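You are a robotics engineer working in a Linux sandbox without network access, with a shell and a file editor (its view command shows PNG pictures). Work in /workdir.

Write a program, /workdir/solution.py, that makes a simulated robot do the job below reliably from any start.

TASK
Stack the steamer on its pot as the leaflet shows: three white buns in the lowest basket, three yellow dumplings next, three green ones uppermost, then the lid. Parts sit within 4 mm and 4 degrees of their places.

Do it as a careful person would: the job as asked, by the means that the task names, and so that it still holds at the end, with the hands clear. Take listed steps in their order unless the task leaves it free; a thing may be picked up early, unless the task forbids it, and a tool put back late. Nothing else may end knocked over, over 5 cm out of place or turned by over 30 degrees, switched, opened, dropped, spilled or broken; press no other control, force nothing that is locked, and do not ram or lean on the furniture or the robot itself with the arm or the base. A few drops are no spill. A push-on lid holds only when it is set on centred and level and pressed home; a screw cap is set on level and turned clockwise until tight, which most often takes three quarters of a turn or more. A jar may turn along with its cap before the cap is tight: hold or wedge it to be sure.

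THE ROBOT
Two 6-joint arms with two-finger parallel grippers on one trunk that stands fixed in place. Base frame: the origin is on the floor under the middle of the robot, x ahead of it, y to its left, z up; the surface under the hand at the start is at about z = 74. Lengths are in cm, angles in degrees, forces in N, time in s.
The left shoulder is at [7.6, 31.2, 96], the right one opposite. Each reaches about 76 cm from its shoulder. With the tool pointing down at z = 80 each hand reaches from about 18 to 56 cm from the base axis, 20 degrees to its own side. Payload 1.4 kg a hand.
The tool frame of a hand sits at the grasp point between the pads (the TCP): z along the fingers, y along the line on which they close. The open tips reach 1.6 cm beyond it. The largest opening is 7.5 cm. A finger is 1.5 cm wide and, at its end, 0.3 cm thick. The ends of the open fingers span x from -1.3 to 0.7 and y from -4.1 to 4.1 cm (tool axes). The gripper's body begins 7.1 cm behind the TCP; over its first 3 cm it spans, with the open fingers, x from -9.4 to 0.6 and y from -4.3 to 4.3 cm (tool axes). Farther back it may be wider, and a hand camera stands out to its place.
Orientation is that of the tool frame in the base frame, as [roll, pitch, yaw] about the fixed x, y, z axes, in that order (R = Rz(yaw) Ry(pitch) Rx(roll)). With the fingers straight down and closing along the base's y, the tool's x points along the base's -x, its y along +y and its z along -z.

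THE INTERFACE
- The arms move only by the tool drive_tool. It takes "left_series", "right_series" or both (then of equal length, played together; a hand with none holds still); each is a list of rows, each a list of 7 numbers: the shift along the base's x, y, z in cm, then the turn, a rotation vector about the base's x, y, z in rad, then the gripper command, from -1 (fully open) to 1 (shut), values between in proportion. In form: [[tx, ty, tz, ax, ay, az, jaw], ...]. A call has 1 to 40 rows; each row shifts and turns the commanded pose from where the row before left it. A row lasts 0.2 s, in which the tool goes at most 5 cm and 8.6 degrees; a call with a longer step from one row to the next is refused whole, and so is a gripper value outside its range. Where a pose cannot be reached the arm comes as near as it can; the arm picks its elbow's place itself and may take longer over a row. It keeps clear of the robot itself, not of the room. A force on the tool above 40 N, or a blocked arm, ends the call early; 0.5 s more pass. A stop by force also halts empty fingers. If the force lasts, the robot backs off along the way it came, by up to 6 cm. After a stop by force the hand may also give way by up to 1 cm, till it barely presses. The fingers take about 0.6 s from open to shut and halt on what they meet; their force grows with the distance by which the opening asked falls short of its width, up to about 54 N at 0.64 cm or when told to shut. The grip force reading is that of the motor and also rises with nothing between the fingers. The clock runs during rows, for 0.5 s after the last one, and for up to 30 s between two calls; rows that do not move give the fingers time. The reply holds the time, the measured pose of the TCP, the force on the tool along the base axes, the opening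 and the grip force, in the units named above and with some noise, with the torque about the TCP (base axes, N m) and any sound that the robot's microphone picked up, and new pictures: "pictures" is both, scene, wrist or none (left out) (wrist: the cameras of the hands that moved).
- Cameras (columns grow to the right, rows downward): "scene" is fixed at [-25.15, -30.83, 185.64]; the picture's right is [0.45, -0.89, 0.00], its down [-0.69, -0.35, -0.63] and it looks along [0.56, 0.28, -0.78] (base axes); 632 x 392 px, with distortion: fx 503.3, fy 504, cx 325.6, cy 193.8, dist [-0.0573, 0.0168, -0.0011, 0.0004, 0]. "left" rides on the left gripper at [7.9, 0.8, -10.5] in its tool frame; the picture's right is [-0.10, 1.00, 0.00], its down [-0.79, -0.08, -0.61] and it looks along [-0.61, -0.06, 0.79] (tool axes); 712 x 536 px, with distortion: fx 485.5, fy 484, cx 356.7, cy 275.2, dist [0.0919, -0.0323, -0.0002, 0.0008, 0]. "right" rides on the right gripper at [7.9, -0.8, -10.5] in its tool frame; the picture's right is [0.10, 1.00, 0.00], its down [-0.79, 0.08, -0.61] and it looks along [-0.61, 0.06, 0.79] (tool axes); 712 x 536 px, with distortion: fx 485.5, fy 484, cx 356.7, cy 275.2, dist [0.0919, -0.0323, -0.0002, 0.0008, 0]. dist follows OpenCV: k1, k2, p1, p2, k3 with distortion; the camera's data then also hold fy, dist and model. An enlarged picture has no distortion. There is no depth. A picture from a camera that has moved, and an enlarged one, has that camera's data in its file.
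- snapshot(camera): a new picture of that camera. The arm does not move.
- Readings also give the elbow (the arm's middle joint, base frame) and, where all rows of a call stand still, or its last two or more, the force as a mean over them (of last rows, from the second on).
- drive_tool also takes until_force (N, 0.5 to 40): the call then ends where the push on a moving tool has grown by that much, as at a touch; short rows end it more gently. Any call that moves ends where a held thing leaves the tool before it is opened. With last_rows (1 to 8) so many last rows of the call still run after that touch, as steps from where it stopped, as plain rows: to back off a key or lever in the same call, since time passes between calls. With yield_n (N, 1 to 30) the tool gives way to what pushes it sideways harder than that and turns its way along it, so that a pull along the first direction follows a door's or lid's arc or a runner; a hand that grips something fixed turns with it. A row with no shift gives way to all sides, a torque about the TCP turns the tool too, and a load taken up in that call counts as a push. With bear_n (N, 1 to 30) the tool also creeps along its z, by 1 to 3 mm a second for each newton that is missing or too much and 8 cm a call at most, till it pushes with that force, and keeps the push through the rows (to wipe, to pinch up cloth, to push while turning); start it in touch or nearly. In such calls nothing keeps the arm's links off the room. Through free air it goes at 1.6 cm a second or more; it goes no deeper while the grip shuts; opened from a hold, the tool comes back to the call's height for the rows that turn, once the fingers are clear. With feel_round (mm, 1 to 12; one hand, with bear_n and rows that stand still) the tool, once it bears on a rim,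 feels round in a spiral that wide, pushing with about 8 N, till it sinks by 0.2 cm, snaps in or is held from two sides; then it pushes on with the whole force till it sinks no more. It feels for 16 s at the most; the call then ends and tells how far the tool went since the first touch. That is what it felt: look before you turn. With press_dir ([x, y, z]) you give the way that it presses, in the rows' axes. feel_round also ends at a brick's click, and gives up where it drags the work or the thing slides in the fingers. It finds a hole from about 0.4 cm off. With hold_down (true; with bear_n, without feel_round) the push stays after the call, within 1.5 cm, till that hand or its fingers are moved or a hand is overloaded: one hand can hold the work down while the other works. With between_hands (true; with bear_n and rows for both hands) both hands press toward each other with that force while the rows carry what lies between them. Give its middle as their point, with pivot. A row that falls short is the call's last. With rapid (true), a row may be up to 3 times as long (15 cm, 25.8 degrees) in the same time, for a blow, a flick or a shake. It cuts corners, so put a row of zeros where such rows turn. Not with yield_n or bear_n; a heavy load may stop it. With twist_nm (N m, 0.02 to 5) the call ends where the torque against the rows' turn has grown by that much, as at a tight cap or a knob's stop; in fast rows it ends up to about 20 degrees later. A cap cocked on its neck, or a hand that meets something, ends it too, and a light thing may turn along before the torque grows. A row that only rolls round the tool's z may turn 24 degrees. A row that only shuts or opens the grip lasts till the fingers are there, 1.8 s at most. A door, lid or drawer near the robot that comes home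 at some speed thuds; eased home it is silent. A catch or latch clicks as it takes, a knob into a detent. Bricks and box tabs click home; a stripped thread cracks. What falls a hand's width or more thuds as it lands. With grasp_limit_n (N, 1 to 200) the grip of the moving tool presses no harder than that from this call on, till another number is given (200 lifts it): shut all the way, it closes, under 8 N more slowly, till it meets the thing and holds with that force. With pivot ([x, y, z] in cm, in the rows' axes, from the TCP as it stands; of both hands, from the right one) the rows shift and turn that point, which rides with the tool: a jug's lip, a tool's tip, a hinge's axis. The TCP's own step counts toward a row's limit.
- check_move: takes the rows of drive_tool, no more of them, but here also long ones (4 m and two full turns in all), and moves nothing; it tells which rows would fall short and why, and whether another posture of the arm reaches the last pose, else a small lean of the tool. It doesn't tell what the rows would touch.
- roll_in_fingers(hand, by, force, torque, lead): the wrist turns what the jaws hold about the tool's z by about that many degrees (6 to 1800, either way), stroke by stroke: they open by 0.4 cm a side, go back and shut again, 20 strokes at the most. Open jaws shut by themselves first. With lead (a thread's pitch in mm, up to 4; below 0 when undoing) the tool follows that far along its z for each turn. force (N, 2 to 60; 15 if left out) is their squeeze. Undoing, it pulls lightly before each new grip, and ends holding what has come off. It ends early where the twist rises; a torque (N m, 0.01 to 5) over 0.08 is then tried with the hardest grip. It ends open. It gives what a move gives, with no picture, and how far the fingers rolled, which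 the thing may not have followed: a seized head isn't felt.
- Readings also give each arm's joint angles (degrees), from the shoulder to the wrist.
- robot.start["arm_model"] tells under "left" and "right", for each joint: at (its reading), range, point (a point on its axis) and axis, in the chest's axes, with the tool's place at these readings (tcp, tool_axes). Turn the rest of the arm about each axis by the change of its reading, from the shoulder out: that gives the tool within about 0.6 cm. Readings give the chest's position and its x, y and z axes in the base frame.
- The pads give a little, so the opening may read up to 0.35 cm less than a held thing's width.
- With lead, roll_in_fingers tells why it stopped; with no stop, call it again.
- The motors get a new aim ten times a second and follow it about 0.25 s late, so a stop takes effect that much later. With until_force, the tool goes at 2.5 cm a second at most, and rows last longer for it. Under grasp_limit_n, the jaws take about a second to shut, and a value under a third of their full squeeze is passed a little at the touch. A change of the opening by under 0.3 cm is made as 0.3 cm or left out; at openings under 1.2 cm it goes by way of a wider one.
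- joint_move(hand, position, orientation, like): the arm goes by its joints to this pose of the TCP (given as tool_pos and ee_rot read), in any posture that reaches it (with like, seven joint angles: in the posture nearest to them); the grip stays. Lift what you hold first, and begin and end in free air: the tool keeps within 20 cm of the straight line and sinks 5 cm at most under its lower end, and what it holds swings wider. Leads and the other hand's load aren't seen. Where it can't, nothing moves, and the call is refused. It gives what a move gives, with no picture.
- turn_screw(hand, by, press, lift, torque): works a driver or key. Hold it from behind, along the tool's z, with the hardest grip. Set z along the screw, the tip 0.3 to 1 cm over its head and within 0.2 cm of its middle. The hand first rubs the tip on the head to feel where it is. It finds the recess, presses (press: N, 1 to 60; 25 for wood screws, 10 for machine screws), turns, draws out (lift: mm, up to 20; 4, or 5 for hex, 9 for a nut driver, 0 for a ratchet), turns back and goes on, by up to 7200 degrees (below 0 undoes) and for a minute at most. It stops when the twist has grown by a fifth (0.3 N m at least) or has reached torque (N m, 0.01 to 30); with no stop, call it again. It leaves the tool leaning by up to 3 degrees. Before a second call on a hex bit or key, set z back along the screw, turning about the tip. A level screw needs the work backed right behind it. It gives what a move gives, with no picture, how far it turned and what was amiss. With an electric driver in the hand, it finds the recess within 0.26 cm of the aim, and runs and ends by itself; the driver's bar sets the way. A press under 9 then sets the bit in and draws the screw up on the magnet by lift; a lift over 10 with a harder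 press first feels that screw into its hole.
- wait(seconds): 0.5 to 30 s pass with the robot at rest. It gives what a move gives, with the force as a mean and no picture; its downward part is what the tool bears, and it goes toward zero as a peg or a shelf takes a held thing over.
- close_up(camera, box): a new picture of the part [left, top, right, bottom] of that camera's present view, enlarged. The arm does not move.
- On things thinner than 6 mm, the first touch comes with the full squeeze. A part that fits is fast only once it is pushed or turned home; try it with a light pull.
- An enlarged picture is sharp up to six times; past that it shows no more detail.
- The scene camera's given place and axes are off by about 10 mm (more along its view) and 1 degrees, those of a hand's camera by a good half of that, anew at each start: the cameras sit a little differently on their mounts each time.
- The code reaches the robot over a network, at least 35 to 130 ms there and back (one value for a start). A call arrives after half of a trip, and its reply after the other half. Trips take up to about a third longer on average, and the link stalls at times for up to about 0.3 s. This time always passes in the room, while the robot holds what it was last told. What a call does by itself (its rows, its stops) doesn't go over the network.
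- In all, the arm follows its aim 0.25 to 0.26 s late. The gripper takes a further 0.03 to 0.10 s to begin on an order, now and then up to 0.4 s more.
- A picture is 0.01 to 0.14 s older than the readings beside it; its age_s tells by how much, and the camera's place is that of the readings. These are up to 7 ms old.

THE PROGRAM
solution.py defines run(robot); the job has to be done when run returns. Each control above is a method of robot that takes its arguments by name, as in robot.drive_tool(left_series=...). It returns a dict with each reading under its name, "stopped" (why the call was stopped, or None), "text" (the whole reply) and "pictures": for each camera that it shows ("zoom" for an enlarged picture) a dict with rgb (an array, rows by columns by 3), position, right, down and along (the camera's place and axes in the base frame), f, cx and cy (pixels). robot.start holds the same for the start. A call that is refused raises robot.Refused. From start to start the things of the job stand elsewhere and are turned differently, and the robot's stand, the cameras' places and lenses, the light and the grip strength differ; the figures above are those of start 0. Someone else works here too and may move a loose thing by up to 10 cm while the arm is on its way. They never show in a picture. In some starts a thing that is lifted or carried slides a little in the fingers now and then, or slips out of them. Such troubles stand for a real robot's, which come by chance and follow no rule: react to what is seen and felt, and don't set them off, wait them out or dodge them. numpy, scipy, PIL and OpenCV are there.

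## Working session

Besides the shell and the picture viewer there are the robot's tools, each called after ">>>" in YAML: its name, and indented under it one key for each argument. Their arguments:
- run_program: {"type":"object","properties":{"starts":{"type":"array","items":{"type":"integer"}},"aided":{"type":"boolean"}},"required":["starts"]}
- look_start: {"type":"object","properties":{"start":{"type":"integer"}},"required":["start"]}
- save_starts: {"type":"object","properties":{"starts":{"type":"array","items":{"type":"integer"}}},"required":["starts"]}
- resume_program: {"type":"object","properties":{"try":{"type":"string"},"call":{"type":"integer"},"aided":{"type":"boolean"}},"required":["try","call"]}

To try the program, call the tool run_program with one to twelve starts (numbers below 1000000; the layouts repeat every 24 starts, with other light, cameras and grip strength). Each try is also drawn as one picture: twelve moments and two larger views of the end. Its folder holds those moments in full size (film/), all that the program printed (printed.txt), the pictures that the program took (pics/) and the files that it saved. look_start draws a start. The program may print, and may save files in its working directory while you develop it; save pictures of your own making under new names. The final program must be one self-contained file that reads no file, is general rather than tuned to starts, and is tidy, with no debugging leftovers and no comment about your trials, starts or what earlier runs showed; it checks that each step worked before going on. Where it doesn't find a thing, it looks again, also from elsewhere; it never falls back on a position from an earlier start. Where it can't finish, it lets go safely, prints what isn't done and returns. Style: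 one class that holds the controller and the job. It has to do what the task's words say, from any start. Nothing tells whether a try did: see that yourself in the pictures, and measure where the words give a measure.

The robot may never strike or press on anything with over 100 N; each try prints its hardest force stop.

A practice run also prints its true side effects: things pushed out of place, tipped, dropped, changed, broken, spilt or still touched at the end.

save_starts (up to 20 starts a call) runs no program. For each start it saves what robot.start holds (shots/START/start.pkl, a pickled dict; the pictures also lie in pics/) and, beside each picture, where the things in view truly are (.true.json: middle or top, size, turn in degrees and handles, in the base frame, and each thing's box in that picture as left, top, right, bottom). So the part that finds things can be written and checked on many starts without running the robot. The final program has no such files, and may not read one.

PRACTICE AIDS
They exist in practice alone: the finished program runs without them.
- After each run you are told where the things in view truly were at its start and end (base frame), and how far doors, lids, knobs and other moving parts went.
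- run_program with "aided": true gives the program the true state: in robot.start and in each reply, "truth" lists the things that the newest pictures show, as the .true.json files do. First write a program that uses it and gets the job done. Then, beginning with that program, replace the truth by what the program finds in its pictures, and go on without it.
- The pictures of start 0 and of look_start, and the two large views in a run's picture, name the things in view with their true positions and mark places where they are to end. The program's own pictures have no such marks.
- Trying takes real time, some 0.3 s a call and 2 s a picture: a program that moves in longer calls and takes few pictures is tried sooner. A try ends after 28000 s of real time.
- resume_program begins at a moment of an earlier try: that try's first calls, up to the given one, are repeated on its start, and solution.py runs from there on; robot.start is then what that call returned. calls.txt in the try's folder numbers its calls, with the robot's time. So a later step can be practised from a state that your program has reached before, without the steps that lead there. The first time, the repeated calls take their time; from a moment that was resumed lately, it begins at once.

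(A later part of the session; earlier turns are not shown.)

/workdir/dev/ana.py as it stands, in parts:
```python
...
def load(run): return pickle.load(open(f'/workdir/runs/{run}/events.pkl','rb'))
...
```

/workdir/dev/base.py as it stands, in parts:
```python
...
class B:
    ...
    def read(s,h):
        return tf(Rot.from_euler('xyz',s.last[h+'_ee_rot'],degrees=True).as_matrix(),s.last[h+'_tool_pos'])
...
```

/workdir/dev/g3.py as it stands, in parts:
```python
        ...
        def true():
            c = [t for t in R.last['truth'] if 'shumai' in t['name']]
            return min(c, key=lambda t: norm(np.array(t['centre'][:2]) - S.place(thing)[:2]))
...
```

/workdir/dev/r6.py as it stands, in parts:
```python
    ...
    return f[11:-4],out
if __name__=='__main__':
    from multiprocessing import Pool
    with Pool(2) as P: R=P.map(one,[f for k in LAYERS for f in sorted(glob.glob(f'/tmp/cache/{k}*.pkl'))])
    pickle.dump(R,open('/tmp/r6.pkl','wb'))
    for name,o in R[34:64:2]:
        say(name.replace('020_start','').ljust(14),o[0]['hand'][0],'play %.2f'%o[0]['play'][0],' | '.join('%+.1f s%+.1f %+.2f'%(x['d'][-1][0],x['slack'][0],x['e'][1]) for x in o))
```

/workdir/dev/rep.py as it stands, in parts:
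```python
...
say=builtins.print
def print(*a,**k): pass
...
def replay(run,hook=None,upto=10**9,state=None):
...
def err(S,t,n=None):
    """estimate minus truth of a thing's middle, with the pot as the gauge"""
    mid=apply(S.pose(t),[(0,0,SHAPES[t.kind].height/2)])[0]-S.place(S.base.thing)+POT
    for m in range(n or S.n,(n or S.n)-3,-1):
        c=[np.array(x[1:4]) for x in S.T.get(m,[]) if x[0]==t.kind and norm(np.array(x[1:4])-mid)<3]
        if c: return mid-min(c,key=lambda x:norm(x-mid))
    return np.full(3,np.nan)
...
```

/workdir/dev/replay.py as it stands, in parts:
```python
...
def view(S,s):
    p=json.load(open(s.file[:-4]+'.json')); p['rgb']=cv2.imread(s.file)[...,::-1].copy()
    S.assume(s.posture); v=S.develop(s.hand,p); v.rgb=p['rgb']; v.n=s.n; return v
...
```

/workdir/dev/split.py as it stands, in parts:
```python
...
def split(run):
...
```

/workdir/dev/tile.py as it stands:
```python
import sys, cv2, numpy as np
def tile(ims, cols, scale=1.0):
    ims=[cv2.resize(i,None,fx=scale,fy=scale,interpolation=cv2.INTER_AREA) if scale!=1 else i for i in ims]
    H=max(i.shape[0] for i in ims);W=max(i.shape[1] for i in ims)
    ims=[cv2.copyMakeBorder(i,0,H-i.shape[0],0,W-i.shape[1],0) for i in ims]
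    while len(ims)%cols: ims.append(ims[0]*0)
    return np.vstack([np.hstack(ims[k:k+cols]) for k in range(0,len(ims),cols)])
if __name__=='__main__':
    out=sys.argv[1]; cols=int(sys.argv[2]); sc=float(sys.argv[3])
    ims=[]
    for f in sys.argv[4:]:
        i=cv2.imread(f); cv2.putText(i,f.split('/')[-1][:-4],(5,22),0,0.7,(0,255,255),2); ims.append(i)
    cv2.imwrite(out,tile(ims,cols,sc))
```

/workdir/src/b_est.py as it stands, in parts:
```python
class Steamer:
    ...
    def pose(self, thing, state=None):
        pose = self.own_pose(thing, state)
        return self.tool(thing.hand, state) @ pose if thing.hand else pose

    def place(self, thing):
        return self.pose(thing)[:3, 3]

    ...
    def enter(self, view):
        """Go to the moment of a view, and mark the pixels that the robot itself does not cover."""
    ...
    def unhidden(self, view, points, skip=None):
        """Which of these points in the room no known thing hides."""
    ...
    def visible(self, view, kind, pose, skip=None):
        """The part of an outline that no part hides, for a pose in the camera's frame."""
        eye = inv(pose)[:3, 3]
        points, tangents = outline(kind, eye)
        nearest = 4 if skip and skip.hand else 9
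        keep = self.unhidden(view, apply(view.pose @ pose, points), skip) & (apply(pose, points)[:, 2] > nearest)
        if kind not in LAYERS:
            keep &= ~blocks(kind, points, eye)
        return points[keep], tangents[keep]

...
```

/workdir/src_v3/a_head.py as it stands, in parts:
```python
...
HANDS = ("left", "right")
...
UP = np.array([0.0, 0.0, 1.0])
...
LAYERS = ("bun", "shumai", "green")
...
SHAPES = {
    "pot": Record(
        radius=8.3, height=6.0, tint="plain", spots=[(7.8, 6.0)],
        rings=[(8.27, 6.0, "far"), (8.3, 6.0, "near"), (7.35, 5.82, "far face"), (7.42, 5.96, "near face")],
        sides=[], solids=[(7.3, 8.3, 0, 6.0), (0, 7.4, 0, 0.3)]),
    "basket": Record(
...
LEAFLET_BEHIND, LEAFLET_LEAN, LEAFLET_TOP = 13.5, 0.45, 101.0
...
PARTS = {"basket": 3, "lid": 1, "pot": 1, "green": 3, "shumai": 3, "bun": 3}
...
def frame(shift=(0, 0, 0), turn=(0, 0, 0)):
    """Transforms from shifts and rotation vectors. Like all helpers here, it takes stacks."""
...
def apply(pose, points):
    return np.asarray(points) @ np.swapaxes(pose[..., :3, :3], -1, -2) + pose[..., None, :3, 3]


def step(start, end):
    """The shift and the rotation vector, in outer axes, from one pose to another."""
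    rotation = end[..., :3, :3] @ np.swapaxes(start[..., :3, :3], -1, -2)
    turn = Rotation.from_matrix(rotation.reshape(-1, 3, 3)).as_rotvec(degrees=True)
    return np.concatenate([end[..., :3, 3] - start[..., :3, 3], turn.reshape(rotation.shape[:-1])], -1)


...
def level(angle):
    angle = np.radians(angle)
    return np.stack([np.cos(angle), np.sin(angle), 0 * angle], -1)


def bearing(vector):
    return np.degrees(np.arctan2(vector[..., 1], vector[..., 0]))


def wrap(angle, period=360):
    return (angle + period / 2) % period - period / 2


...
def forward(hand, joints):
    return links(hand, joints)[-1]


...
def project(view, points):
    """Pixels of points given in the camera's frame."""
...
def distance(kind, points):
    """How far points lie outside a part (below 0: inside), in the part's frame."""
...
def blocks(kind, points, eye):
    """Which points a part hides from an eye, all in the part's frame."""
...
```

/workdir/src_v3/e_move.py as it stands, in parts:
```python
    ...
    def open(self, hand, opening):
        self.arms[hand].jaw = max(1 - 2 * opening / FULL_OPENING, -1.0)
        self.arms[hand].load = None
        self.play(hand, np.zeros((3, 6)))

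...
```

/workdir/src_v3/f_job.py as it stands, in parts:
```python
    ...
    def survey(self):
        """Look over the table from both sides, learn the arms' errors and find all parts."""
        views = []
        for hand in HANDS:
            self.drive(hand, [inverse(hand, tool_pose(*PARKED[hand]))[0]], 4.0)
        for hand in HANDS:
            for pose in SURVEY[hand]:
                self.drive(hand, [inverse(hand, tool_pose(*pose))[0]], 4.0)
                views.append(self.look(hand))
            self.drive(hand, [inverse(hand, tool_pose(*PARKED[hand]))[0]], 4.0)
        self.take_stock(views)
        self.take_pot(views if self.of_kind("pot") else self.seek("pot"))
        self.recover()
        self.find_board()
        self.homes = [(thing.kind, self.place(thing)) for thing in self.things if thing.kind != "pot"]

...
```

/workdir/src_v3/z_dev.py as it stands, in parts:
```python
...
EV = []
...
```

```bash
cd /workdir/dev; cat > r7.py <<'E'
from rep import *
R=pickle.load(open('/tmp/r6.pkl','rb'))
def fit(B,show=False,by=None):
    X=[];Y=[];G=[]
    for name,o in R:
        if len(o)<3 or by and by not in name: continue
        lo=-np.ones(6); hi=np.ones(6); x=[];y=[]
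        for k,r in enumerate(o):
            if k and r['n']!=o[k-1]['n'] and abs(r['d']).max()<12:
                d=r['q']-o[k-1]['q']; lo=np.clip(lo-d/B,-1,1); hi=np.clip(hi-d/B,-1,1)
            elif k: lo=-np.ones(6); hi=np.ones(6)
            if hi[0]-lo[0]<.3 and r['z']>80:
                q=r['q']; P=forward(r['hand'],q); J=step(P,forward(r['hand'],q+.01*np.eye(6)))[:,:3]/.01
                F=np.array([level(q[0]),level(q[0]+90),UP]); x.append((F@J.T)*(lo+hi)/2); y.append(r['e'])
        if len(x)>1:
            x=np.array(x); y=np.array(y); X.append((x-x.mean(0))); Y.append(y-y.mean(0))
    X=np.vstack(X); Y=np.vstack(Y); w=np.ones(Y.size)
    for _ in range(4):
        p=np.linalg.lstsq(X.reshape(-1,6)*w[:,None],Y.ravel()*w,rcond=None)[0]; res=Y-X@p; w=1/np.sqrt(1+(res.ravel()/.1)**2)
    say(by or '',B,'play',p.round(3).tolist(),'n',len(Y),'rms',np.sqrt((res**2).mean(0)).round(3).tolist(),'mad',(1.48*np.median(abs(res),0)).round(3).tolist(),'raw',Y.std(0))
for b in(.1,.13,.16,.2,.24): fit(np.array([b,.07,.02,.02,.08,.04]))
for b in(.05,.1,.16,.25): fit(np.array([.16,b,b,b,b,b]))
for s in(6,8,10,11,12,15,16,17,18,19): fit(np.array([.16,.1,.1,.1,.1,.1]),by='start%d-'%s)
E
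python r7.py
```

```text
 [0.1  0.07 0.02 0.02 0.08 0.04] play [0.153, 0.074, 0.019, 0.009, 0.08, 0.053] n 465 rms [0.035, 0.051, 0.049] mad [0.033, 0.048, 0.044] raw [0.04 0.13 0.07]
 [0.13 0.07 0.02 0.02 0.08 0.04] play [0.163, 0.074, 0.021, 0.01, 0.075, 0.05] n 450 rms [0.035, 0.039, 0.049] mad [0.034, 0.039, 0.045] raw [0.04 0.13 0.07]
 [0.16 0.07 0.02 0.02 0.08 0.04] play [0.172, 0.073, 0.02, 0.009, 0.074, 0.045] n 436 rms [0.035, 0.031, 0.049] mad [0.033, 0.031, 0.046] raw [0.04 0.13 0.07]
 [0.2  0.07 0.02 0.02 0.08 0.04] play [0.192, 0.075, 0.021, 0.008, 0.068, 0.051] n 385 rms [0.035, 0.029, 0.05] mad [0.032, 0.03, 0.044] raw [0.04 0.13 0.07]
 [0.24 0.07 0.02 0.02 0.08 0.04] play [0.215, 0.074, 0.02, 0.005, 0.06, 0.087] n 330 rms [0.036, 0.037, 0.051] mad [0.031, 0.039, 0.047] raw [0.04 0.13 0.07]
 [0.16 0.05 0.05 0.05 0.05 0.05] play [0.171, 0.063, 0.021, 0.012, 0.057, 0.054] n 436 rms [0.035, 0.032, 0.049] mad [0.033, 0.031, 0.046] raw [0.04 0.13 0.07]
 [0.16 0.1  0.1  0.1  0.1  0.1 ] play [0.172, 0.086, 0.028, 0.019, 0.08, 0.128] n 436 rms [0.035, 0.032, 0.05] mad [0.033, 0.03, 0.046] raw [0.04 0.13 0.07]
 [0.16 0.16 0.16 0.16 0.16 0.16] play [0.172, 0.11, 0.031, 0.02, 0.092, 0.188] n 436 rms [0.035, 0.032, 0.052] mad [0.033, 0.031, 0.05] raw [0.04 0.13 0.07]
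 [0.16 0.25 0.25 0.25 0.25 0.25] play [0.171, 0.128, 0.037, 0.023, 0.096, 0.267] n 436 rms [0.035, 0.033, 0.055] mad [0.034, 0.031, 0.059] raw [0.04 0.13 0.07]
start6- [0.16 0.1  0.1  0.1  0.1  0.1 ] play [0.168, 0.076, 0.038, 0.029, 0.026, -0.083] n 41 rms [0.032, 0.033, 0.041] mad [0.041, 0.032, 0.04] raw [0.03 0.14 0.06]
start8- [0.16 0.1  0.1  0.1  0.1  0.1 ] play [0.168, 0.086, -0.006, 0.052, 0.008, 0.005] n 42 rms [0.025, 0.032, 0.036] mad [0.027, 0.034, 0.035] raw [0.03 0.1  0.06]
start10- [0.16 0.1  0.1  0.1  0.1  0.1 ] play [0.166, 0.099, 0.012, -0.008, 0.076, 0.345] n 40 rms [0.03, 0.029, 0.043] mad [0.031, 0.03, 0.042] raw [0.03 0.13 0.07]
start11- [0.16 0.1  0.1  0.1  0.1  0.1 ] play [0.135, 0.093, 0.055, 0.033, 0.06, 0.125] n 38 rms [0.027, 0.033, 0.049] mad [0.029, 0.029, 0.046] raw [0.03 0.11 0.08]
start12- [0.16 0.1  0.1  0.1  0.1  0.1 ] play [0.179, 0.07, 0.008, -0.074, 0.107, 0.166] n 44 rms [0.048, 0.032, 0.073] mad [0.047, 0.028, 0.061] raw [0.05 0.15 0.09]
start15- [0.16 0.1  0.1  0.1  0.1  0.1 ] play [0.169, 0.126, 0.055, 0.04, 0.136, 0.252] n 27 rms [0.035, 0.026, 0.027] mad [0.037, 0.019, 0.019] raw [0.03 0.11 0.06]
start16- [0.16 0.1  0.1  0.1  0.1  0.1 ] play [0.172, 0.081, 0.041, 0.044, 0.081, 0.3] n 58 rms [0.03, 0.03, 0.047] mad [0.033, 0.035, 0.055] raw [0.04 0.15 0.07]
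start17- [0.16 0.1  0.1  0.1  0.1  0.1 ] play [0.169, 0.124, 0.029, 0.044, 0.108, -0.158] n 33 rms [0.032, 0.021, 0.038] mad [0.031, 0.019, 0.034] raw [0.03 0.1  0.09]
start18- [0.16 0.1  0.1  0.1  0.1  0.1 ] play [0.182, 0.065, 0.032, 0.004, 0.077, 0.133] n 45 rms [0.042, 0.028, 0.055] mad [0.034, 0.029, 0.058] raw [0.05 0.15 0.07]
start19- [0.16 0.1  0.1  0.1  0.1  0.1 ] play [0.181, 0.069, 0.03, 0.027, 0.058, -0.108] n 50 rms [0.031, 0.031, 0.037] mad [0.025, 0.029, 0.043] raw [0.03 0.13 0.06]
```

```bash
cd /workdir/dev; cat > rel.py <<'E'
from ana import *
exec(open('../src/a_head.py').read())
rows=[]
for b in sys.argv[1].split(','):
  for d in sorted(glob.glob(f'/workdir/runs/{b}_*')):
    run=d.split('/')[-1]; start,EV=load(run); T={e[1]:e[3] for e in EV if e[0]=='truth'}; J={}; F={e[1]:e[3] for e in EV if e[0]=='feel'}
    for e in EV:
        if e[0]=='op' and e[2]=='assume': J.setdefault(e[1],{h:e[3][0][h][1]['joints'] for h in HANDS})
    ops=[e for e in EV if e[0]=='op' and e[4]]
    for k,e in enumerate(ops):
        if e[2]!='hand_over' or e[3][2] is None: continue
        i=e[3][0][1]; kind,p,_=e[4][i]; n=e[1]
        if kind not in LAYERS: continue
        hand=ops[k-1][4][i][2]; P=forward(hand,J[n][hand]); h=level(bearing(P[:3,2])); R=np.array([h,np.cross(UP,h),UP])
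        def tr(m):
            c=[t for t in T.get(m,[]) if t[0]==kind and norm(np.array(t[1:4])-p-(0,0,1.6))<2.5]
            return np.array(min(c,key=lambda t:norm(np.array(t[1:3])-p[:2]))[1:]) if c else np.full(5,np.nan)
        a,b1,c=tr(n),tr(n+1),tr(n+2); m=forward(hand,J[n+1][hand])[:3,3]-P[:3,3]
        rows.append((run[9:],kind,e[3][2][1],hand[0],R@(b1-a)[:3],R@(c-b1)[:3],a[4],np.degrees(np.arcsin(P[2,1])),np.degrees(np.arccos(-P[2,2])),F[n][hand][0],R@m,wrap(c[3]-a[3])))
for r in rows:
    if norm((r[4]+r[5])[:2])>float(sys.argv[2]): print(r[0],r[1],r[2],r[3],'open',r[4],'away',r[5],'tilt %d incl %.0f tool %.0f w %.2f'%r[6:10],'hand',r[10],'yaw',r[11])
A=np.array([np.r_[r[4],r[5],r[6]] for r in rows]); A=A[np.isfinite(A).all(1)]; print(len(A),A.mean(0),A.std(0))
for lo,hi in((-.1,1),(-.2,-.1),(-.4,-.2),(-2,-.4)):
    B=A[(A[:,2]>lo-.01)&(A[:,2]<=hi-.01)]; print(lo,hi,len(B),np.sqrt(((B[:,:2]+B[:,3:5])**2).mean(0)))
for lo,hi in((0,2),(2,4),(4,7),(7,90)):
    B=A[(A[:,6]>=lo)&(A[:,6]<hi)]; print('tilt',lo,hi,len(B),np.sqrt(((B[:,:2]+B[:,3:5])**2).mean(0)))
E
python rel.py 020 0.13
```

```text
10 green 10 l open [ 0.03  0.1  -0.6 ] away [0.03 0.1  0.  ] tilt 7 incl 11 tool 56 w 3.33 hand [0.03 0.03 0.05] yaw -2.0
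11 green 10 l open [ 0.04  0.2  -0.4 ] away [0. 0. 0.] tilt 6 incl 9 tool 54 w 3.64 hand [ 0.    0.02 -0.01] yaw 0.0
12 bun 1 l open [ 0.05  0.09 -0.3 ] away [-0.14 -0.27  0.  ] tilt 1 incl 5 tool 59 w 4.02 hand [-0.01 -0.05 -0.02] yaw 4.0
12 shumai 5 l open [-0.29 -0.09 -0.2 ] away [0. 0. 0.] tilt 1 incl -4 tool 55 w 3.14 hand [-0.01  0.02 -0.02] yaw 0.0
15 shumai 6 l open [-0.09  0.04 -0.1 ] away [-0.06  0.13  0.  ] tilt 1 incl -2 tool 54 w 3.36 hand [-0.08  0.04 -0.55] yaw -1.0
15 green 10 r open [-0.01  0.14 -0.1 ] away [0. 0. 0.] tilt 5 incl 8 tool 61 w 3.42 hand [-0.18  0.05 -0.21] yaw 1.0
16 bun 1 l open [ 0.27 -0.24 -0.4 ] away [0. 0. 0.] tilt 1 incl -0 tool 50 w 4.05 hand [0.03 0.04 0.08] yaw 1.0
16 shumai 6 l open [0. 0. 0.] away [-0.17  0.32  0.  ] tilt 0 incl -2 tool 57 w 2.98 hand [-0.12  0.17 -0.14] yaw -3.0
16 green 9 l open [ 0.12 -0.07 -0.5 ] away [0. 0. 0.] tilt 1 incl -1 tool 58 w 3.40 hand [ 0.01 -0.04  0.11] yaw 0.0
16 green 10 l open [ 0.05  0.19 -0.4 ] away [0. 0. 0.] tilt 7 incl 13 tool 55 w 3.65 hand [-0.01 -0.02  0.01] yaw -1.0
17 bun 1 l open [ 0.14 -0.04 -0.2 ] away [0. 0. 0.] tilt 1 incl -3 tool 62 w 4.03 hand [-0.03 -0.03 -0.07] yaw 0.0
17 shumai 6 l open [-0.04 -0.09 -0.2 ] away [-0.14  0.17  0.  ] tilt 2 incl -3 tool 53 w 2.95 hand [-0.03  0.07 -0.37] yaw -3.0
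17 shumai 7 l open [ 0.13 -0.05 -0.4 ] away [0. 0. 0.] tilt 5 incl -12 tool 39 w 2.97 hand [-0.    0.   -0.02] yaw 0.0
17 green 9 l open [ 0.05  0.13 -0.2 ] away [0. 0. 0.] tilt 1 incl -3 tool 61 w 3.43 hand [-0.01 -0.01 -0.03] yaw 0.0
18 shumai 6 l open [ 0.   0.  -0.4] away [-0.06  0.13  0.  ] tilt 1 incl -7 tool 52 w 2.96 hand [ 0.    0.01 -0.  ] yaw -1.0
18 green 11 l open [ 0.12 -0.16 -0.8 ] away [0. 0. 0.] tilt 6 incl -18 tool 39 w 3.35 hand [-0.04 -0.01 -0.36] yaw 0.0
19 bun 1 l open [-0.12  0.34 -0.4 ] away [-0.12 -0.16  0.  ] tilt 2 incl 1 tool 53 w 3.82 hand [0.08 0.06 0.05] yaw 1.0
6 green 9 l open [ 0.19  0.06 -0.2 ] away [0. 0. 0.] tilt 1 incl -3 tool 55 w 3.46 hand [0.03 0.09 0.08] yaw 0.0
6 green 11 l open [ 0.13 -0.06 -0.7 ] away [0. 0. 0.] tilt 3 incl -12 tool 39 w 3.43 hand [0.02 0.09 0.07] yaw 0.0
8 bun 1 l open [ 0.22 -0.01 -0.2 ] away [0. 0. 0.] tilt 1 incl -2 tool 54 w 4.03 hand [-0.01 -0.01 -0.02] yaw 0.0
8 bun 3 l open [-0.13  0.05 -0.8 ] away [0. 0. 0.] tilt 1 incl -11 tool 32 w 4.01 hand [-0.12  0.04 -0.54] yaw 0.0
8 green 10 l open [ 0.14  0.17 -0.6 ] away [0. 0. 0.] tilt 7 incl 10 tool 53 w 3.29 hand [-0.02 -0.03 -0.02] yaw 0.0
93 [ 0.02 -0.01 -0.29 -0.01  0.01  0.    1.78] [0.07 0.08 0.26 0.04 0.06 0.   1.8 ]
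-0.1 1 36 [0.05 0.08]
-0.2 -0.1 10 [0.15 0.07]
-0.4 -0.2 23 [0.09 0.1 ]
-2 -0.4 24 [0.07 0.08]
tilt 0 2 55 [0.09 0.08]
tilt 2 4 27 [0.08 0.06]
tilt 4 7 7 [0.07 0.12]
tilt 7 90 4 [0.08 0.16]
```

```bash
cd /workdir/dev; cat > st.py <<'E'
import glob,re,sys,numpy as np
np.set_printoptions(precision=2,suppress=True,linewidth=200)
R=[]
for d in sorted(glob.glob(f'/workdir/runs/{sys.argv[1]}_*')):
    kind=None; seq=[]
    for l in open(d+'/dev.log'):
        if l.startswith('closed'): kind=l.split()[1]; seq=[]
        if l.startswith('   settle') and kind in('bun','shumai','green'):
            a,b=[np.array(x.split(),float)[:3] for x in re.findall(r'\[(.*?)\]',l)]; seq.append((l.split()[0],int(l.split()[3]),a,b))
            if len(seq)>1 and seq[-2][0]=='settleH' and seq[-1][0]=='settle': R.append(np.r_[seq[-2][1],seq[-1][1],seq[-2][2],seq[-2][3],a,b]); kind=None
R=np.array(R); print(len(R),'calls',R[:,:2].mean(0))
for k,n in enumerate(('hover before','hover after','lowered','final')): print(n,R[:,2+3*k:5+3*k].mean(0),R[:,2+3*k:5+3*k].std(0))
print(np.sort(R[:,10]))
E
python st.py 020
```

```text
102 calls [1.8  0.66]
hover before [ 0.12 -0.07  0.  ] [0.16 0.14 0.  ]
hover after [ 0.01 -0.    0.  ] [0.05 0.05 0.  ]
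lowered [-0.05  0.01 -0.21] [0.13 0.08 0.36]
final [-0.01  0.   -0.08] [0.07 0.06 0.2 ]
[-1.26 -1.1  -1.07 -1.   -0.99 -0.94 -0.8  -0.8  -0.77 -0.67 -0.67 -0.62 -0.61 -0.6  -0.58 -0.58 -0.53 -0.52 -0.52 -0.51 -0.49 -0.49 -0.49 -0.48 -0.47 -0.41 -0.39 -0.38 -0.38 -0.37 -0.36 -0.35 -0.33
 -0.32 -0.32 -0.32 -0.32 -0.3  -0.3  -0.29 -0.26 -0.22 -0.22 -0.22 -0.22 -0.21 -0.2  -0.2  -0.19 -0.18 -0.18 -0.17 -0.17 -0.17 -0.17 -0.16 -0.12 -0.12 -0.11 -0.11 -0.11 -0.11 -0.08 -0.08 -0.08 -0.06
 -0.06 -0.04 -0.02 -0.01 -0.01 -0.    0.01  0.02  0.04  0.06  0.06  0.06  0.08  0.09  0.1   0.11  0.12  0.12  0.13  0.13  0.13  0.13  0.15  0.15  0.16  0.16  0.18  0.2   0.21  0.24  0.28  0.37  0.41
  0.46  0.47  0.59]
```

```bash
cd /workdir/dev; cat > r8.py <<'E'
from rep import *
def one(f):
    run=f.split('-')[1]; out=[]
    def hook(S,when,name,a):
        if name in('hand_over','lose'): raise Done
        t=[t for t in S.things if t.hand][0]
        if name=='study' and when=='after' and a[0].hand!=t.hand:
            l=[l for l in a[0].log if l[0] is t]; out.append((err(S,t),l[-1][1:4] if l else (0,0,0),t in a[0].seen,S.place(t)[2],S.n))
    try: replay(run,hook,state=f)
    except Done: pass
    return f[11:-4].replace('020_start',''),out
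if __name__=='__main__':
    from multiprocessing import Pool
    with Pool(2) as P: R=P.map(one,[f for k in ('basket','lid') for f in sorted(glob.glob(f'/tmp/cache/{k}*.pkl'))])
    for name,o in R:
        if len(sys.argv)>1 and (len(o)>3 or max(norm(x[0][:2]) for x in o)>.17): say(name.ljust(14),' | '.join('%.2f z%+.2f n%d s%.2f%s'%(norm(x[0][:2]),x[0][2],x[1][2],x[1][0],'' if x[2] else ' MISS') for x in o))
    for k in range(3):
        A=np.array([o[k][0] for _,o in R if len(o)>k]); say(k,len(A),np.nanmean(A,0),np.sqrt(np.nanmean(A**2,0)).round(3).tolist(),np.nanpercentile(norm(A[:,:2],axis=1),(50,90,100)),'points',np.percentile([o[k][1][2] for _,o in R if len(o)>k],(0,10,50)))
E
python r8.py 1
python - <<'E'
s=open('../src/b_est.py').read()
old='''        keep = self.unhidden(view, apply(view.pose @ pose, points), skip) & (apply(pose, points)[:, 2] > nearest)
        if kind not in LAYERS:
            keep &= ~blocks(kind, points, eye)
'''
new='''        in_room = apply(view.pose @ pose, points)
        keep = self.unhidden(view, in_room, skip) & (apply(pose, points)[:, 2] > nearest)
        if kind not in LAYERS:
            keep &= ~blocks(kind, points, eye)
            for other in self.things:
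                if other is not skip and other.kind not in LAYERS:
                    keep &= distance(other.kind, apply(inv(self.pose(other)), in_room)) > 0.7
'''
assert old in s
s=s.replace(old,new).replace('"""The part of an outline that no part hides, for a pose in the camera\'s frame."""','"""The part of an outline that no other part hides or borders on, for a pose in the camera\'s frame."""')
open('../src/b_est.py','w').write(s)
E
python r8.py 1
```

```text
basket-10-62   0.10 z-0.07 n93 s0.95 | 0.09 z-0.09 n92 s0.88 | 0.15 z-0.08 n91 s0.78 | 0.07 z+0.05 n91 s0.88 | 0.04 z-0.06 n91 s0.95
basket-11-231  0.08 z-0.06 n130 s0.95 | 0.14 z-0.06 n126 s0.94 | 0.18 z-0.12 n133 s0.94
basket-11-455  0.05 z+0.02 n127 s0.91 | 0.21 z+0.12 n123 s0.94 | 0.13 z+0.14 n122 s0.95 | 0.13 z+0.24 n121 s0.98 | 0.17 z+0.13 n123 s0.90
basket-11-62   0.31 z+0.31 n81 s0.86 | 0.13 z+0.09 n81 s0.95 | 0.05 z-0.04 n80 s0.91 | 0.03 z+0.05 n81 s0.89 | 0.06 z-0.11 n81 s0.95
basket-12-63   0.09 z+0.03 n111 s0.97 | 0.06 z-0.02 n123 s0.93 | 0.10 z-0.03 n132 s0.94 | 0.05 z+0.09 n126 s0.94 | 0.04 z+0.04 n134 s0.88
basket-13-58   0.03 z+0.05 n101 s0.92 | 0.08 z+0.01 n95 s0.94 | 0.29 z+0.09 n93 s0.82 | 0.17 z+0.15 n94 s0.90 | 0.83 z+0.39 n92 s0.88 | 1.07 z+0.55 n91 s0.74 | 1.17 z+0.51 n92 s0.68 | 1.39 z+0.61 n93 s0.57 | 0.10 z+0.05 n89 s0.96
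basket-15-410  0.09 z+0.00 n133 s0.93 | 0.14 z-0.04 n125 s0.94 | 0.17 z-0.10 n113 s0.96 | 0.08 z+0.03 n125 s0.93 | 0.18 z-0.08 n114 s0.95 | 0.15 z-0.03 n125 s0.94 | 0.18 z-0.13 n110 s0.98 | 0.16 z+0.04 n120 s0.96 | 0.19 z+0.00 n110 s0.95
basket-16-412  0.07 z+0.06 n134 s0.96 | 0.03 z+0.04 n131 s0.97 | 0.03 z+0.08 n130 s0.97 | 0.06 z+0.14 n128 s0.99 | 0.05 z+0.16 n127 s0.98
basket-18-380  0.02 z-0.02 n124 s0.94 | 0.10 z+0.00 n116 s0.92 | 0.16 z-0.09 n116 s0.74 | 0.16 z-0.22 n121 s0.71
basket-18-422  0.15 z+0.14 n122 s0.89 | 0.18 z+0.14 n115 s0.90 | 0.12 z+0.11 n115 s0.83
basket-6-370   0.09 z+0.09 n124 s0.84 | 0.11 z+0.06 n113 s0.88 | 0.03 z+0.00 n115 s0.84 | 0.09 z+0.04 n121 s0.94 | 0.13 z-0.05 n117 s0.92
basket-8-216   0.52 z+0.17 n141 s0.55 | 0.16 z+0.15 n153 s0.95 | 0.09 z+0.05 n155 s0.85
lid-10-533     0.09 z+0.12 n75 s0.97 | 0.09 z+0.07 n85 s0.96 | 0.03 z+0.12 n83 s0.96 | 0.08 z+0.12 n87 s0.95 | 0.10 z+0.10 n85 s0.86
lid-12-570     0.09 z+0.18 n70 s0.97 | 0.04 z+0.10 n71 s0.99 | 0.09 z+0.06 n74 s0.93 | 0.09 z+0.09 n74 s0.99 | 0.10 z-0.01 n74 s0.93 | 0.05 z+0.09 n70 s0.93 | 0.15 z+0.03 n73 s0.96 | 0.16 z-0.00 n75 s0.93 | 0.15 z-0.04 n75 s0.95
lid-16-590     0.20 z+0.12 n72 s1.00 | 0.10 z+0.06 n77 s0.95 | 0.02 z+0.03 n78 s0.90
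0 44 [-0.01 -0.02  0.06] [0.102, 0.068, 0.106] [0.08 0.15 0.52] points [ 67.   72.  114.5]
1 44 [ 0.02 -0.02  0.03] [0.072, 0.056, 0.081] [0.07 0.14 0.21] points [ 61.   75.6 115.5]
2 44 [ 0.03 -0.03 -0.  ] [0.069, 0.076, 0.084] [0.08 0.16 0.29] points [ 63.   76.6 115. ]
basket-10-62   0.10 z-0.07 n93 s0.95 | 0.09 z-0.11 n93 s0.88 | 0.12 z-0.15 n63 s0.94 | 0.03 z-0.03 n91 s0.88 | 0.06 z-0.15 n62 s0.94
basket-11-455  0.07 z+0.05 n127 s0.91 | 0.10 z+0.01 n122 s0.95 | 0.02 z-0.00 n105 s0.97 | 0.04 z+0.06 n121 s0.98 | 0.06 z-0.04 n105 s0.96
basket-11-62   0.31 z+0.31 n81 s0.86 | 0.13 z+0.09 n81 s0.95 | 0.08 z+0.01 n56 s0.95 | 0.04 z+0.09 n81 s0.88 | 0.08 z-0.05 n56 s0.98
basket-12-63   0.09 z+0.03 n111 s0.97 | 0.06 z-0.02 n123 s0.93 | 0.11 z-0.02 n104 s0.94 | 0.06 z+0.10 n126 s0.94 | 0.05 z+0.03 n106 s0.92
basket-13-58   0.03 z+0.05 n101 s0.92 | 0.08 z+0.01 n95 s0.95 | 0.07 z-0.02 n66 s0.95 | 0.05 z+0.06 n95 s0.93 | 0.10 z-0.01 n64 s0.94 | 0.12 z+0.07 n91 s0.95 | 0.06 z-0.01 n64 s0.94 | 0.05 z+0.05 n89 s0.89 | 0.07 z+0.02 n90 s0.97
basket-15-410  0.05 z-0.03 n133 s0.94 | 0.11 z-0.06 n125 s0.95 | 0.18 z-0.19 n92 s0.97 | 0.12 z-0.09 n98 s0.95 | 0.19 z-0.20 n92 s0.96 | 0.14 z-0.16 n98 s0.96 | 0.21 z-0.26 n89 s0.97 | 0.11 z+0.02 n120 s0.97 | 0.14 z-0.02 n90 s0.96
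basket-16-412  0.09 z+0.05 n134 s0.95 | 0.03 z+0.02 n131 s0.98 | 0.04 z+0.02 n110 s0.99 | 0.02 z+0.09 n129 s0.98 | 0.03 z+0.10 n108 s0.99
basket-16-60   0.03 z-0.00 n92 s0.96 | 0.10 z-0.06 n90 s0.94 | 0.21 z-0.13 n64 s0.94
basket-18-380  0.03 z-0.01 n124 s0.94 | 0.09 z+0.02 n116 s0.92 | 0.04 z+0.02 n97 s0.95 | 0.02 z-0.03 n124 s0.95
basket-18-422  0.16 z+0.16 n122 s0.89 | 0.19 z+0.18 n115 s0.90 | 0.14 z+0.13 n93 s0.89
basket-19-59   0.10 z-0.06 n100 s0.98 | 0.10 z-0.09 n95 s0.94 | 0.19 z-0.17 n73 s0.90
basket-6-370   0.06 z+0.06 n124 s0.85 | 0.06 z+0.02 n113 s0.88 | 0.03 z+0.02 n97 s0.97 | 0.12 z+0.06 n121 s0.93 | 0.16 z+0.00 n98 s0.96
basket-8-216   0.52 z+0.16 n141 s0.55 | 0.17 z+0.14 n153 s0.95 | 0.10 z+0.03 n130 s0.95
lid-10-533     0.09 z+0.13 n75 s0.97 | 0.10 z+0.10 n59 s0.97 | 0.01 z+0.17 n55 s0.98 | 0.06 z+0.17 n86 s0.94 | 0.07 z+0.13 n57 s0.98
lid-12-570     0.09 z+0.18 n70 s0.97 | 0.05 z+0.11 n71 s0.99 | 0.08 z+0.07 n59 s0.95 | 0.09 z+0.11 n73 s0.99 | 0.08 z+0.02 n57 s0.96 | 0.04 z+0.11 n70 s0.94 | 0.12 z+0.06 n51 s0.96 | 0.14 z+0.03 n75 s0.93 | 0.13 z+0.02 n54 s0.96
lid-15-591     0.17 z-0.13 n69 s0.87 | 0.12 z-0.15 n76 s0.87 | 0.08 z-0.06 n51 s0.96
lid-16-590     0.20 z+0.13 n72 s1.00 | 0.09 z+0.08 n77 s0.95 | 0.02 z+0.06 n52 s0.94
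0 44 [-0.01 -0.02  0.06] [0.101, 0.07, 0.107] [0.07 0.16 0.52] points [ 67.   72.  114.5]
1 44 [ 0.02 -0.01  0.03] [0.068, 0.049, 0.087] [0.06 0.13 0.19] points [ 57.   75.3 115.5]
2 44 [ 0.04 -0.02  0.  ] [0.071, 0.067, 0.089] [0.08 0.16 0.21] points [ 0.  52.9 94. ]
```

```bash
cd /workdir; ls runs/024_start11 runs/024_start11/film | head -40; python - <<'E'
import pickle,numpy as np,glob
# every jump of a thing between two calls, with where the hands were
exec(open('src/a_head.py').read())
np.set_printoptions(precision=1,suppress=True,linewidth=200)
for d in sorted(glob.glob('runs/02[0-8]_*')):
    try: s,EV=pickle.load(open(d+'/events.pkl','rb'))
    except Exception: continue
    seen=[]; J=None; first=None; told=[]
    for e in EV:
        if e[0]=='op' and e[2]=='assume': J={h:forward(h,e[3][0][h][1]['joints'])[:3,3] for h in HANDS}
        if e[0]=='truth':
            for t in e[3]:
                if t[0] not in SHAPES: continue
                p=np.array(t[1:4]); same=[x for x in seen if x[0]==t[0]]
                if any(norm(x[1]-p)<.7 for x in same): continue
                if len(same)<PARTS[t[0]]: seen.append((t[0],p,t[4])); continue
                if any(abs(x[1][2]-p[2])<.15 for x in same) and J and min(norm(J[h]-p) for h in HANDS)>6 and not any(norm(p-q)<1 for q in told):
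                    told.append(p); gone=[x for x in same if not any(norm(np.array(u[1:4])-x[1])<.7 for u in e[3])]
                    if gone:
                        g=min(gone,key=lambda x:norm(x[1]-p)); print(d[5:],'call',e[1],t[0],g[1],'->',p,'yaw',g[2],t[4],'hands',J['left'],J['right'])
E
```

```text
runs/024_start11:
calls.txt
dev.log
events.pkl
film
film.png
grips.pkl
moves.pkl
pics
printed.txt
solution.py
v045.jpg
v049.jpg
v133.jpg
v138.jpg
v224.jpg
v227.jpg

runs/024_start11/film:
00_0s.png
01_24s.png
02_51s.png
03_82s.png
04_104s.png
05_130s.png
06_163s.png
07_201s.png
08_249s.png
09_294s.png
10_370s.png
11_448s.png
020_start12 call 500 green [48.1 19.8 76.8] -> [44.9 15.  76.8] yaw 24.0 145.0 hands [ 52.7  13.9 106.9] [ 59.   -8.8 107.4]
020_start13 call 416 pot [63.3  3.9 77. ] -> [63.3  3.1 77. ] yaw -135.0 -132.0 hands [65.4 29.5 86.7] [ 28.1 -30.2  97.9]
020_start15 call 208 basket [79.8 16.7 76.9] -> [79.6 15.  76.9] yaw -130.0 -128.0 hands [74.5 23.7 82.8] [56.5 -7.1 99.4]
020_start17 call 443 basket [ 49.  -12.2  76.9] -> [ 48.8 -11.4  77. ] yaw -95.0 -88.0 hands [ 55.4  18.5 112. ] [ 41.4 -13.1  79. ]
020_start18 call 418 basket [ 49.  -12.2  76.9] -> [ 50.  -11.6  76.9] yaw -95.0 -101.0 hands [ 57.1  11.6 105.2] [ 54.6 -17.   80.4]
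020_start6 call 55 basket [75.3 39.8 76.9] -> [75.9 40.2 76.9] yaw -130.0 -125.0 hands [71.3 46.4 79.1] [56.5 -6.4 94. ]
025_start4 call 125 shumai [57.6 30.  76.8] -> [55.9 27.5 76.8] yaw -134.0 -133.0 hands [26.6 43.9 97.8] [ 27.8 -30.   98. ]
025_start8 call 125 shumai [60.1 30.9 76.8] -> [58.4 28.4 76.8] yaw -135.0 -138.0 hands [26.6 44.2 97.8] [ 27.7 -30.1  98. ]
028_start0 call 84 shumai [58.8 29.  76.8] -> [60.4 28.2 76.8] yaw -136.0 -139.0 hands [59.4 27.5 83.4] [ 27.6 -30.   97.8]
028_start0 call 191 shumai [48.2 10.3 76.8] -> [49.7  9.9 76.8] yaw 64.0 61.0 hands [50.1 10.3 83.1] [ 27.5 -30.1  97.8]
028_start1 call 150 shumai [60.2 30.9 76.8] -> [59.5 30.4 76.8] yaw -138.0 -134.0 hands [59.  31.1 85.7] [ 27.7 -29.8  97.8]
028_start1 call 238 shumai [49.3 12.5 76.8] -> [49.2 11.8 76.8] yaw 62.0 59.0 hands [36.1  9.5 81.1] [ 27.7 -29.8  97.8]
028_start10 call 180 shumai [49.2 10.8 76.8] -> [50.9 10.7 76.8] yaw 64.0 58.0 hands [51.  10.9 83.1] [ 27.4 -30.3  97.8]
028_start15 call 217 shumai [51.3 12.6 76.8] -> [52.3 11.4 76.8] yaw 66.0 67.0 hands [51.3 11.9 83.9] [ 27.7 -30.   97.7]
028_start16 call 119 shumai [57.7 30.3 76.8] -> [58.8 31.6 76.8] yaw -134.0 -134.0 hands [58.3 32.  83. ] [ 27.4 -30.2  97.8]
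028_start19 call 116 shumai [58.7 31.  76.8] -> [57.6 29.6 76.8] yaw -133.0 -140.0 hands [58.3 31.5 86.3] [ 27.4 -30.   97.8]
028_start2 call 73 shumai [60.3 30.8 76.8] -> [61.9 29.9 76.8] yaw -136.0 -133.0 hands [60.4 29.4 86.8] [ 27.8 -29.9  97.9]
028_start3 call 43 shumai [60.4 30.  76.8] -> [58.2 27.9 76.8] yaw -135.0 -137.0 hands [26.6 44.  97.9] [ 27.7 -30.   98. ]
028_start3 call 56 shumai [60.4 30.  76.8] -> [60.6 29.  76.7] yaw -135.0 -138.0 hands [61.2 30.  82.7] [ 27.6 -30.   97.9]
028_start5 call 147 shumai [59.5 29.6 76.8] -> [60.9 29.5 76.8] yaw -135.0 -142.0 hands [60.9 30.  82.9] [ 27.6 -30.1  97.8]
028_start6 call 191 shumai [50.1 13.4 76.8] -> [51.6 13.2 76.8] yaw 67.0 63.0 hands [51.3 14.  83.4] [ 27.4 -30.2  98. ]
028_start7 call 70 shumai [60.4 30.  76.8] -> [61.1 29.7 76.8] yaw -135.0 -127.0 hands [60.9 29.5 82.8] [ 27.6 -29.9  97.9]
028_start7 call 105 shumai [50.3 11.1 76.8] -> [51.  10.5 76.9] yaw 65.0 68.0 hands [50.8 10.1 83.1] [ 27.6 -30.   97.9]
028_start8 call 127 shumai [60.1 30.9 76.8] -> [59.4 30.7 76.8] yaw -135.0 -137.0 hands [59.  31.5 83. ] [ 27.4 -30.1  97.9]
028_start8 call 231 shumai [49.9 12.1 76.8] -> [50.3 10.8 76.8] yaw 65.0 66.0 hands [50.3 11.6 82.8] [ 27.4 -30.1  97.9]
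```

```bash
cd /workdir; cat runs/024_start11/printed.txt | head; grep -n . runs/024_start11/calls.txt | sed -n 40,50p; python - <<'E'
import pickle
s,EV=pickle.load(open('runs/024_start11/events.pkl','rb')); last=None
for e in EV:
    if e[0]=='truth':
        p=[t for t in e[3] if t[0]=='pot']
        if p and p!=last: print(e[1],e[2],p); last=p
E
cd dev; python tile.py /tmp/t.png 2 1 ../runs/024_start11/film/00_0s.png ../runs/024_start11/film/11_448s.png
```

```text
calls 307 clock 448.2 cpu 22
40:40 64.6 s drive_tool
41:41 82.5 s drive_tool
42:42 82.6 s check_move
43:43 87.0 s drive_tool
44:44 88.1 s wait
45:45 88.2 s snapshot
46:46 90.1 s drive_tool
47:47 92.3 s drive_tool
48:48 93.4 s wait
49:49 93.5 s snapshot
50:50 95.3 s drive_tool
```

View /tmp/t.png

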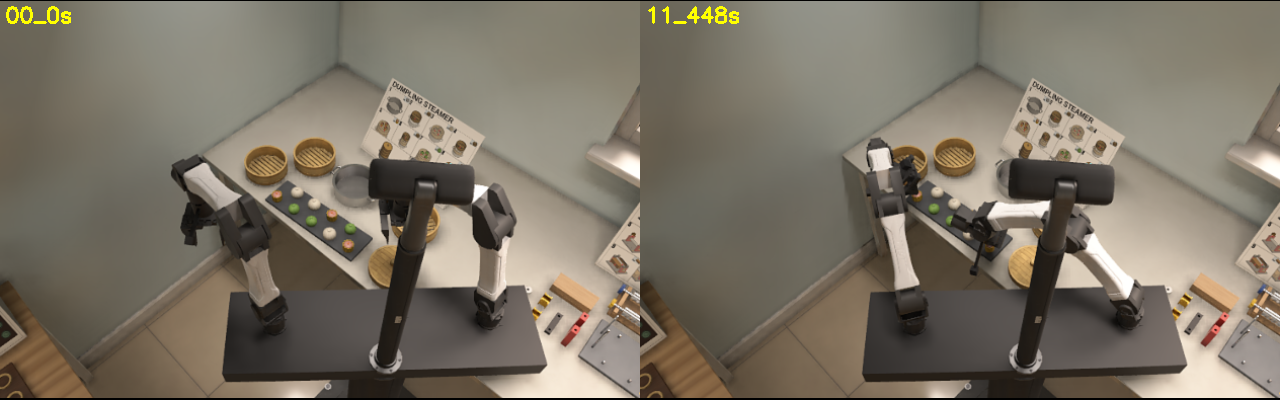

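```bash
cd /workdir/dev; python - <<'E'
import cv2,glob,numpy as np
ims=[cv2.imread(f)[70:300,150:520] for f in sorted(glob.glob('../runs/024_start11/film/*.png'))]
cv2.imwrite('/tmp/t.png',np.vstack([np.hstack(ims[i:i+4]) for i in (0,4,8)]))
E
grep -n "discover pot\|handles" ../runs/024_start11/dev.log; grep -n "snapshot" ../runs/024_start11/calls.txt | tail -7
```

```text
5:discover pot [62.9   4.75 74.  ] 0.77 9 0
15:handles 45.7
39:39 59.9 s snapshot
45:45 88.2 s snapshot
49:49 93.5 s snapshot
133:133 191.8 s snapshot
138:138 199.1 s snapshot
224:224 339.7 s snapshot
227:227 343.5 s snapshot
```

View /tmp/t.png

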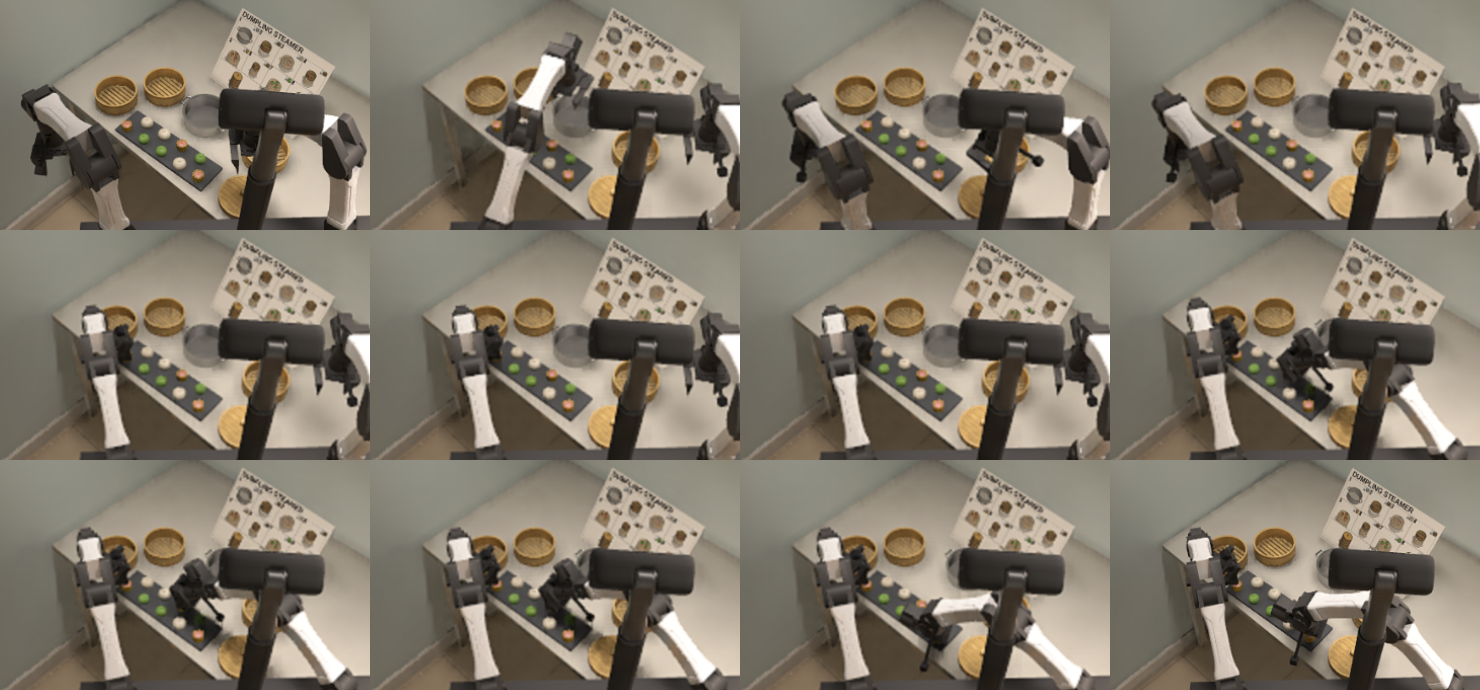

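```bash
cd /workdir/dev; cat > r9.py <<'E'
from rep import *
keep=[]
def hook(S,when,name,a):
    if name=='take_pot' and when=='after': keep.extend(a[0]); raise Done
try: replay('020_start11',lambda S,*a:(globals().__setitem__('SS',S),hook(S,*a)))
except Done: pass
S=SS; ims=[]
for v in [keep[i] for i in(3,4,6,7)]:
    S.enter(v); im=v.rgb[...,::-1].copy()
    for back,col in((0,(0,0,255)),(-3,(0,255,0)),(-6,(255,0,0))):
        for z in(0,):
            P=apply(inv(v.pose)@S.leaflet,[(x,back-LEAFLET_LEAN*z,z) for x in np.arange(-32,33,2.)]); 
            for p,u in zip(P,project(v,P)):
                if p[2]>5 and abs(p[:2]/p[2]).max()<.9: cv2.circle(im,u.astype(int).tolist(),2,col,-1)
    ims.append(im)
cv2.imwrite('/tmp/t.png',np.vstack([np.hstack(ims[:2]),np.hstack(ims[2:])]))
E
python r9.py; python -c "
import json
print([t['name'] for t in json.load(open('/workdir/shots/11/pics/000_scene.true.json'))] if 1 else 0)" 2>&1 | tail -1 | cut -c1-400
```

```text
TypeError: string indices must be integers, not 'str'
```

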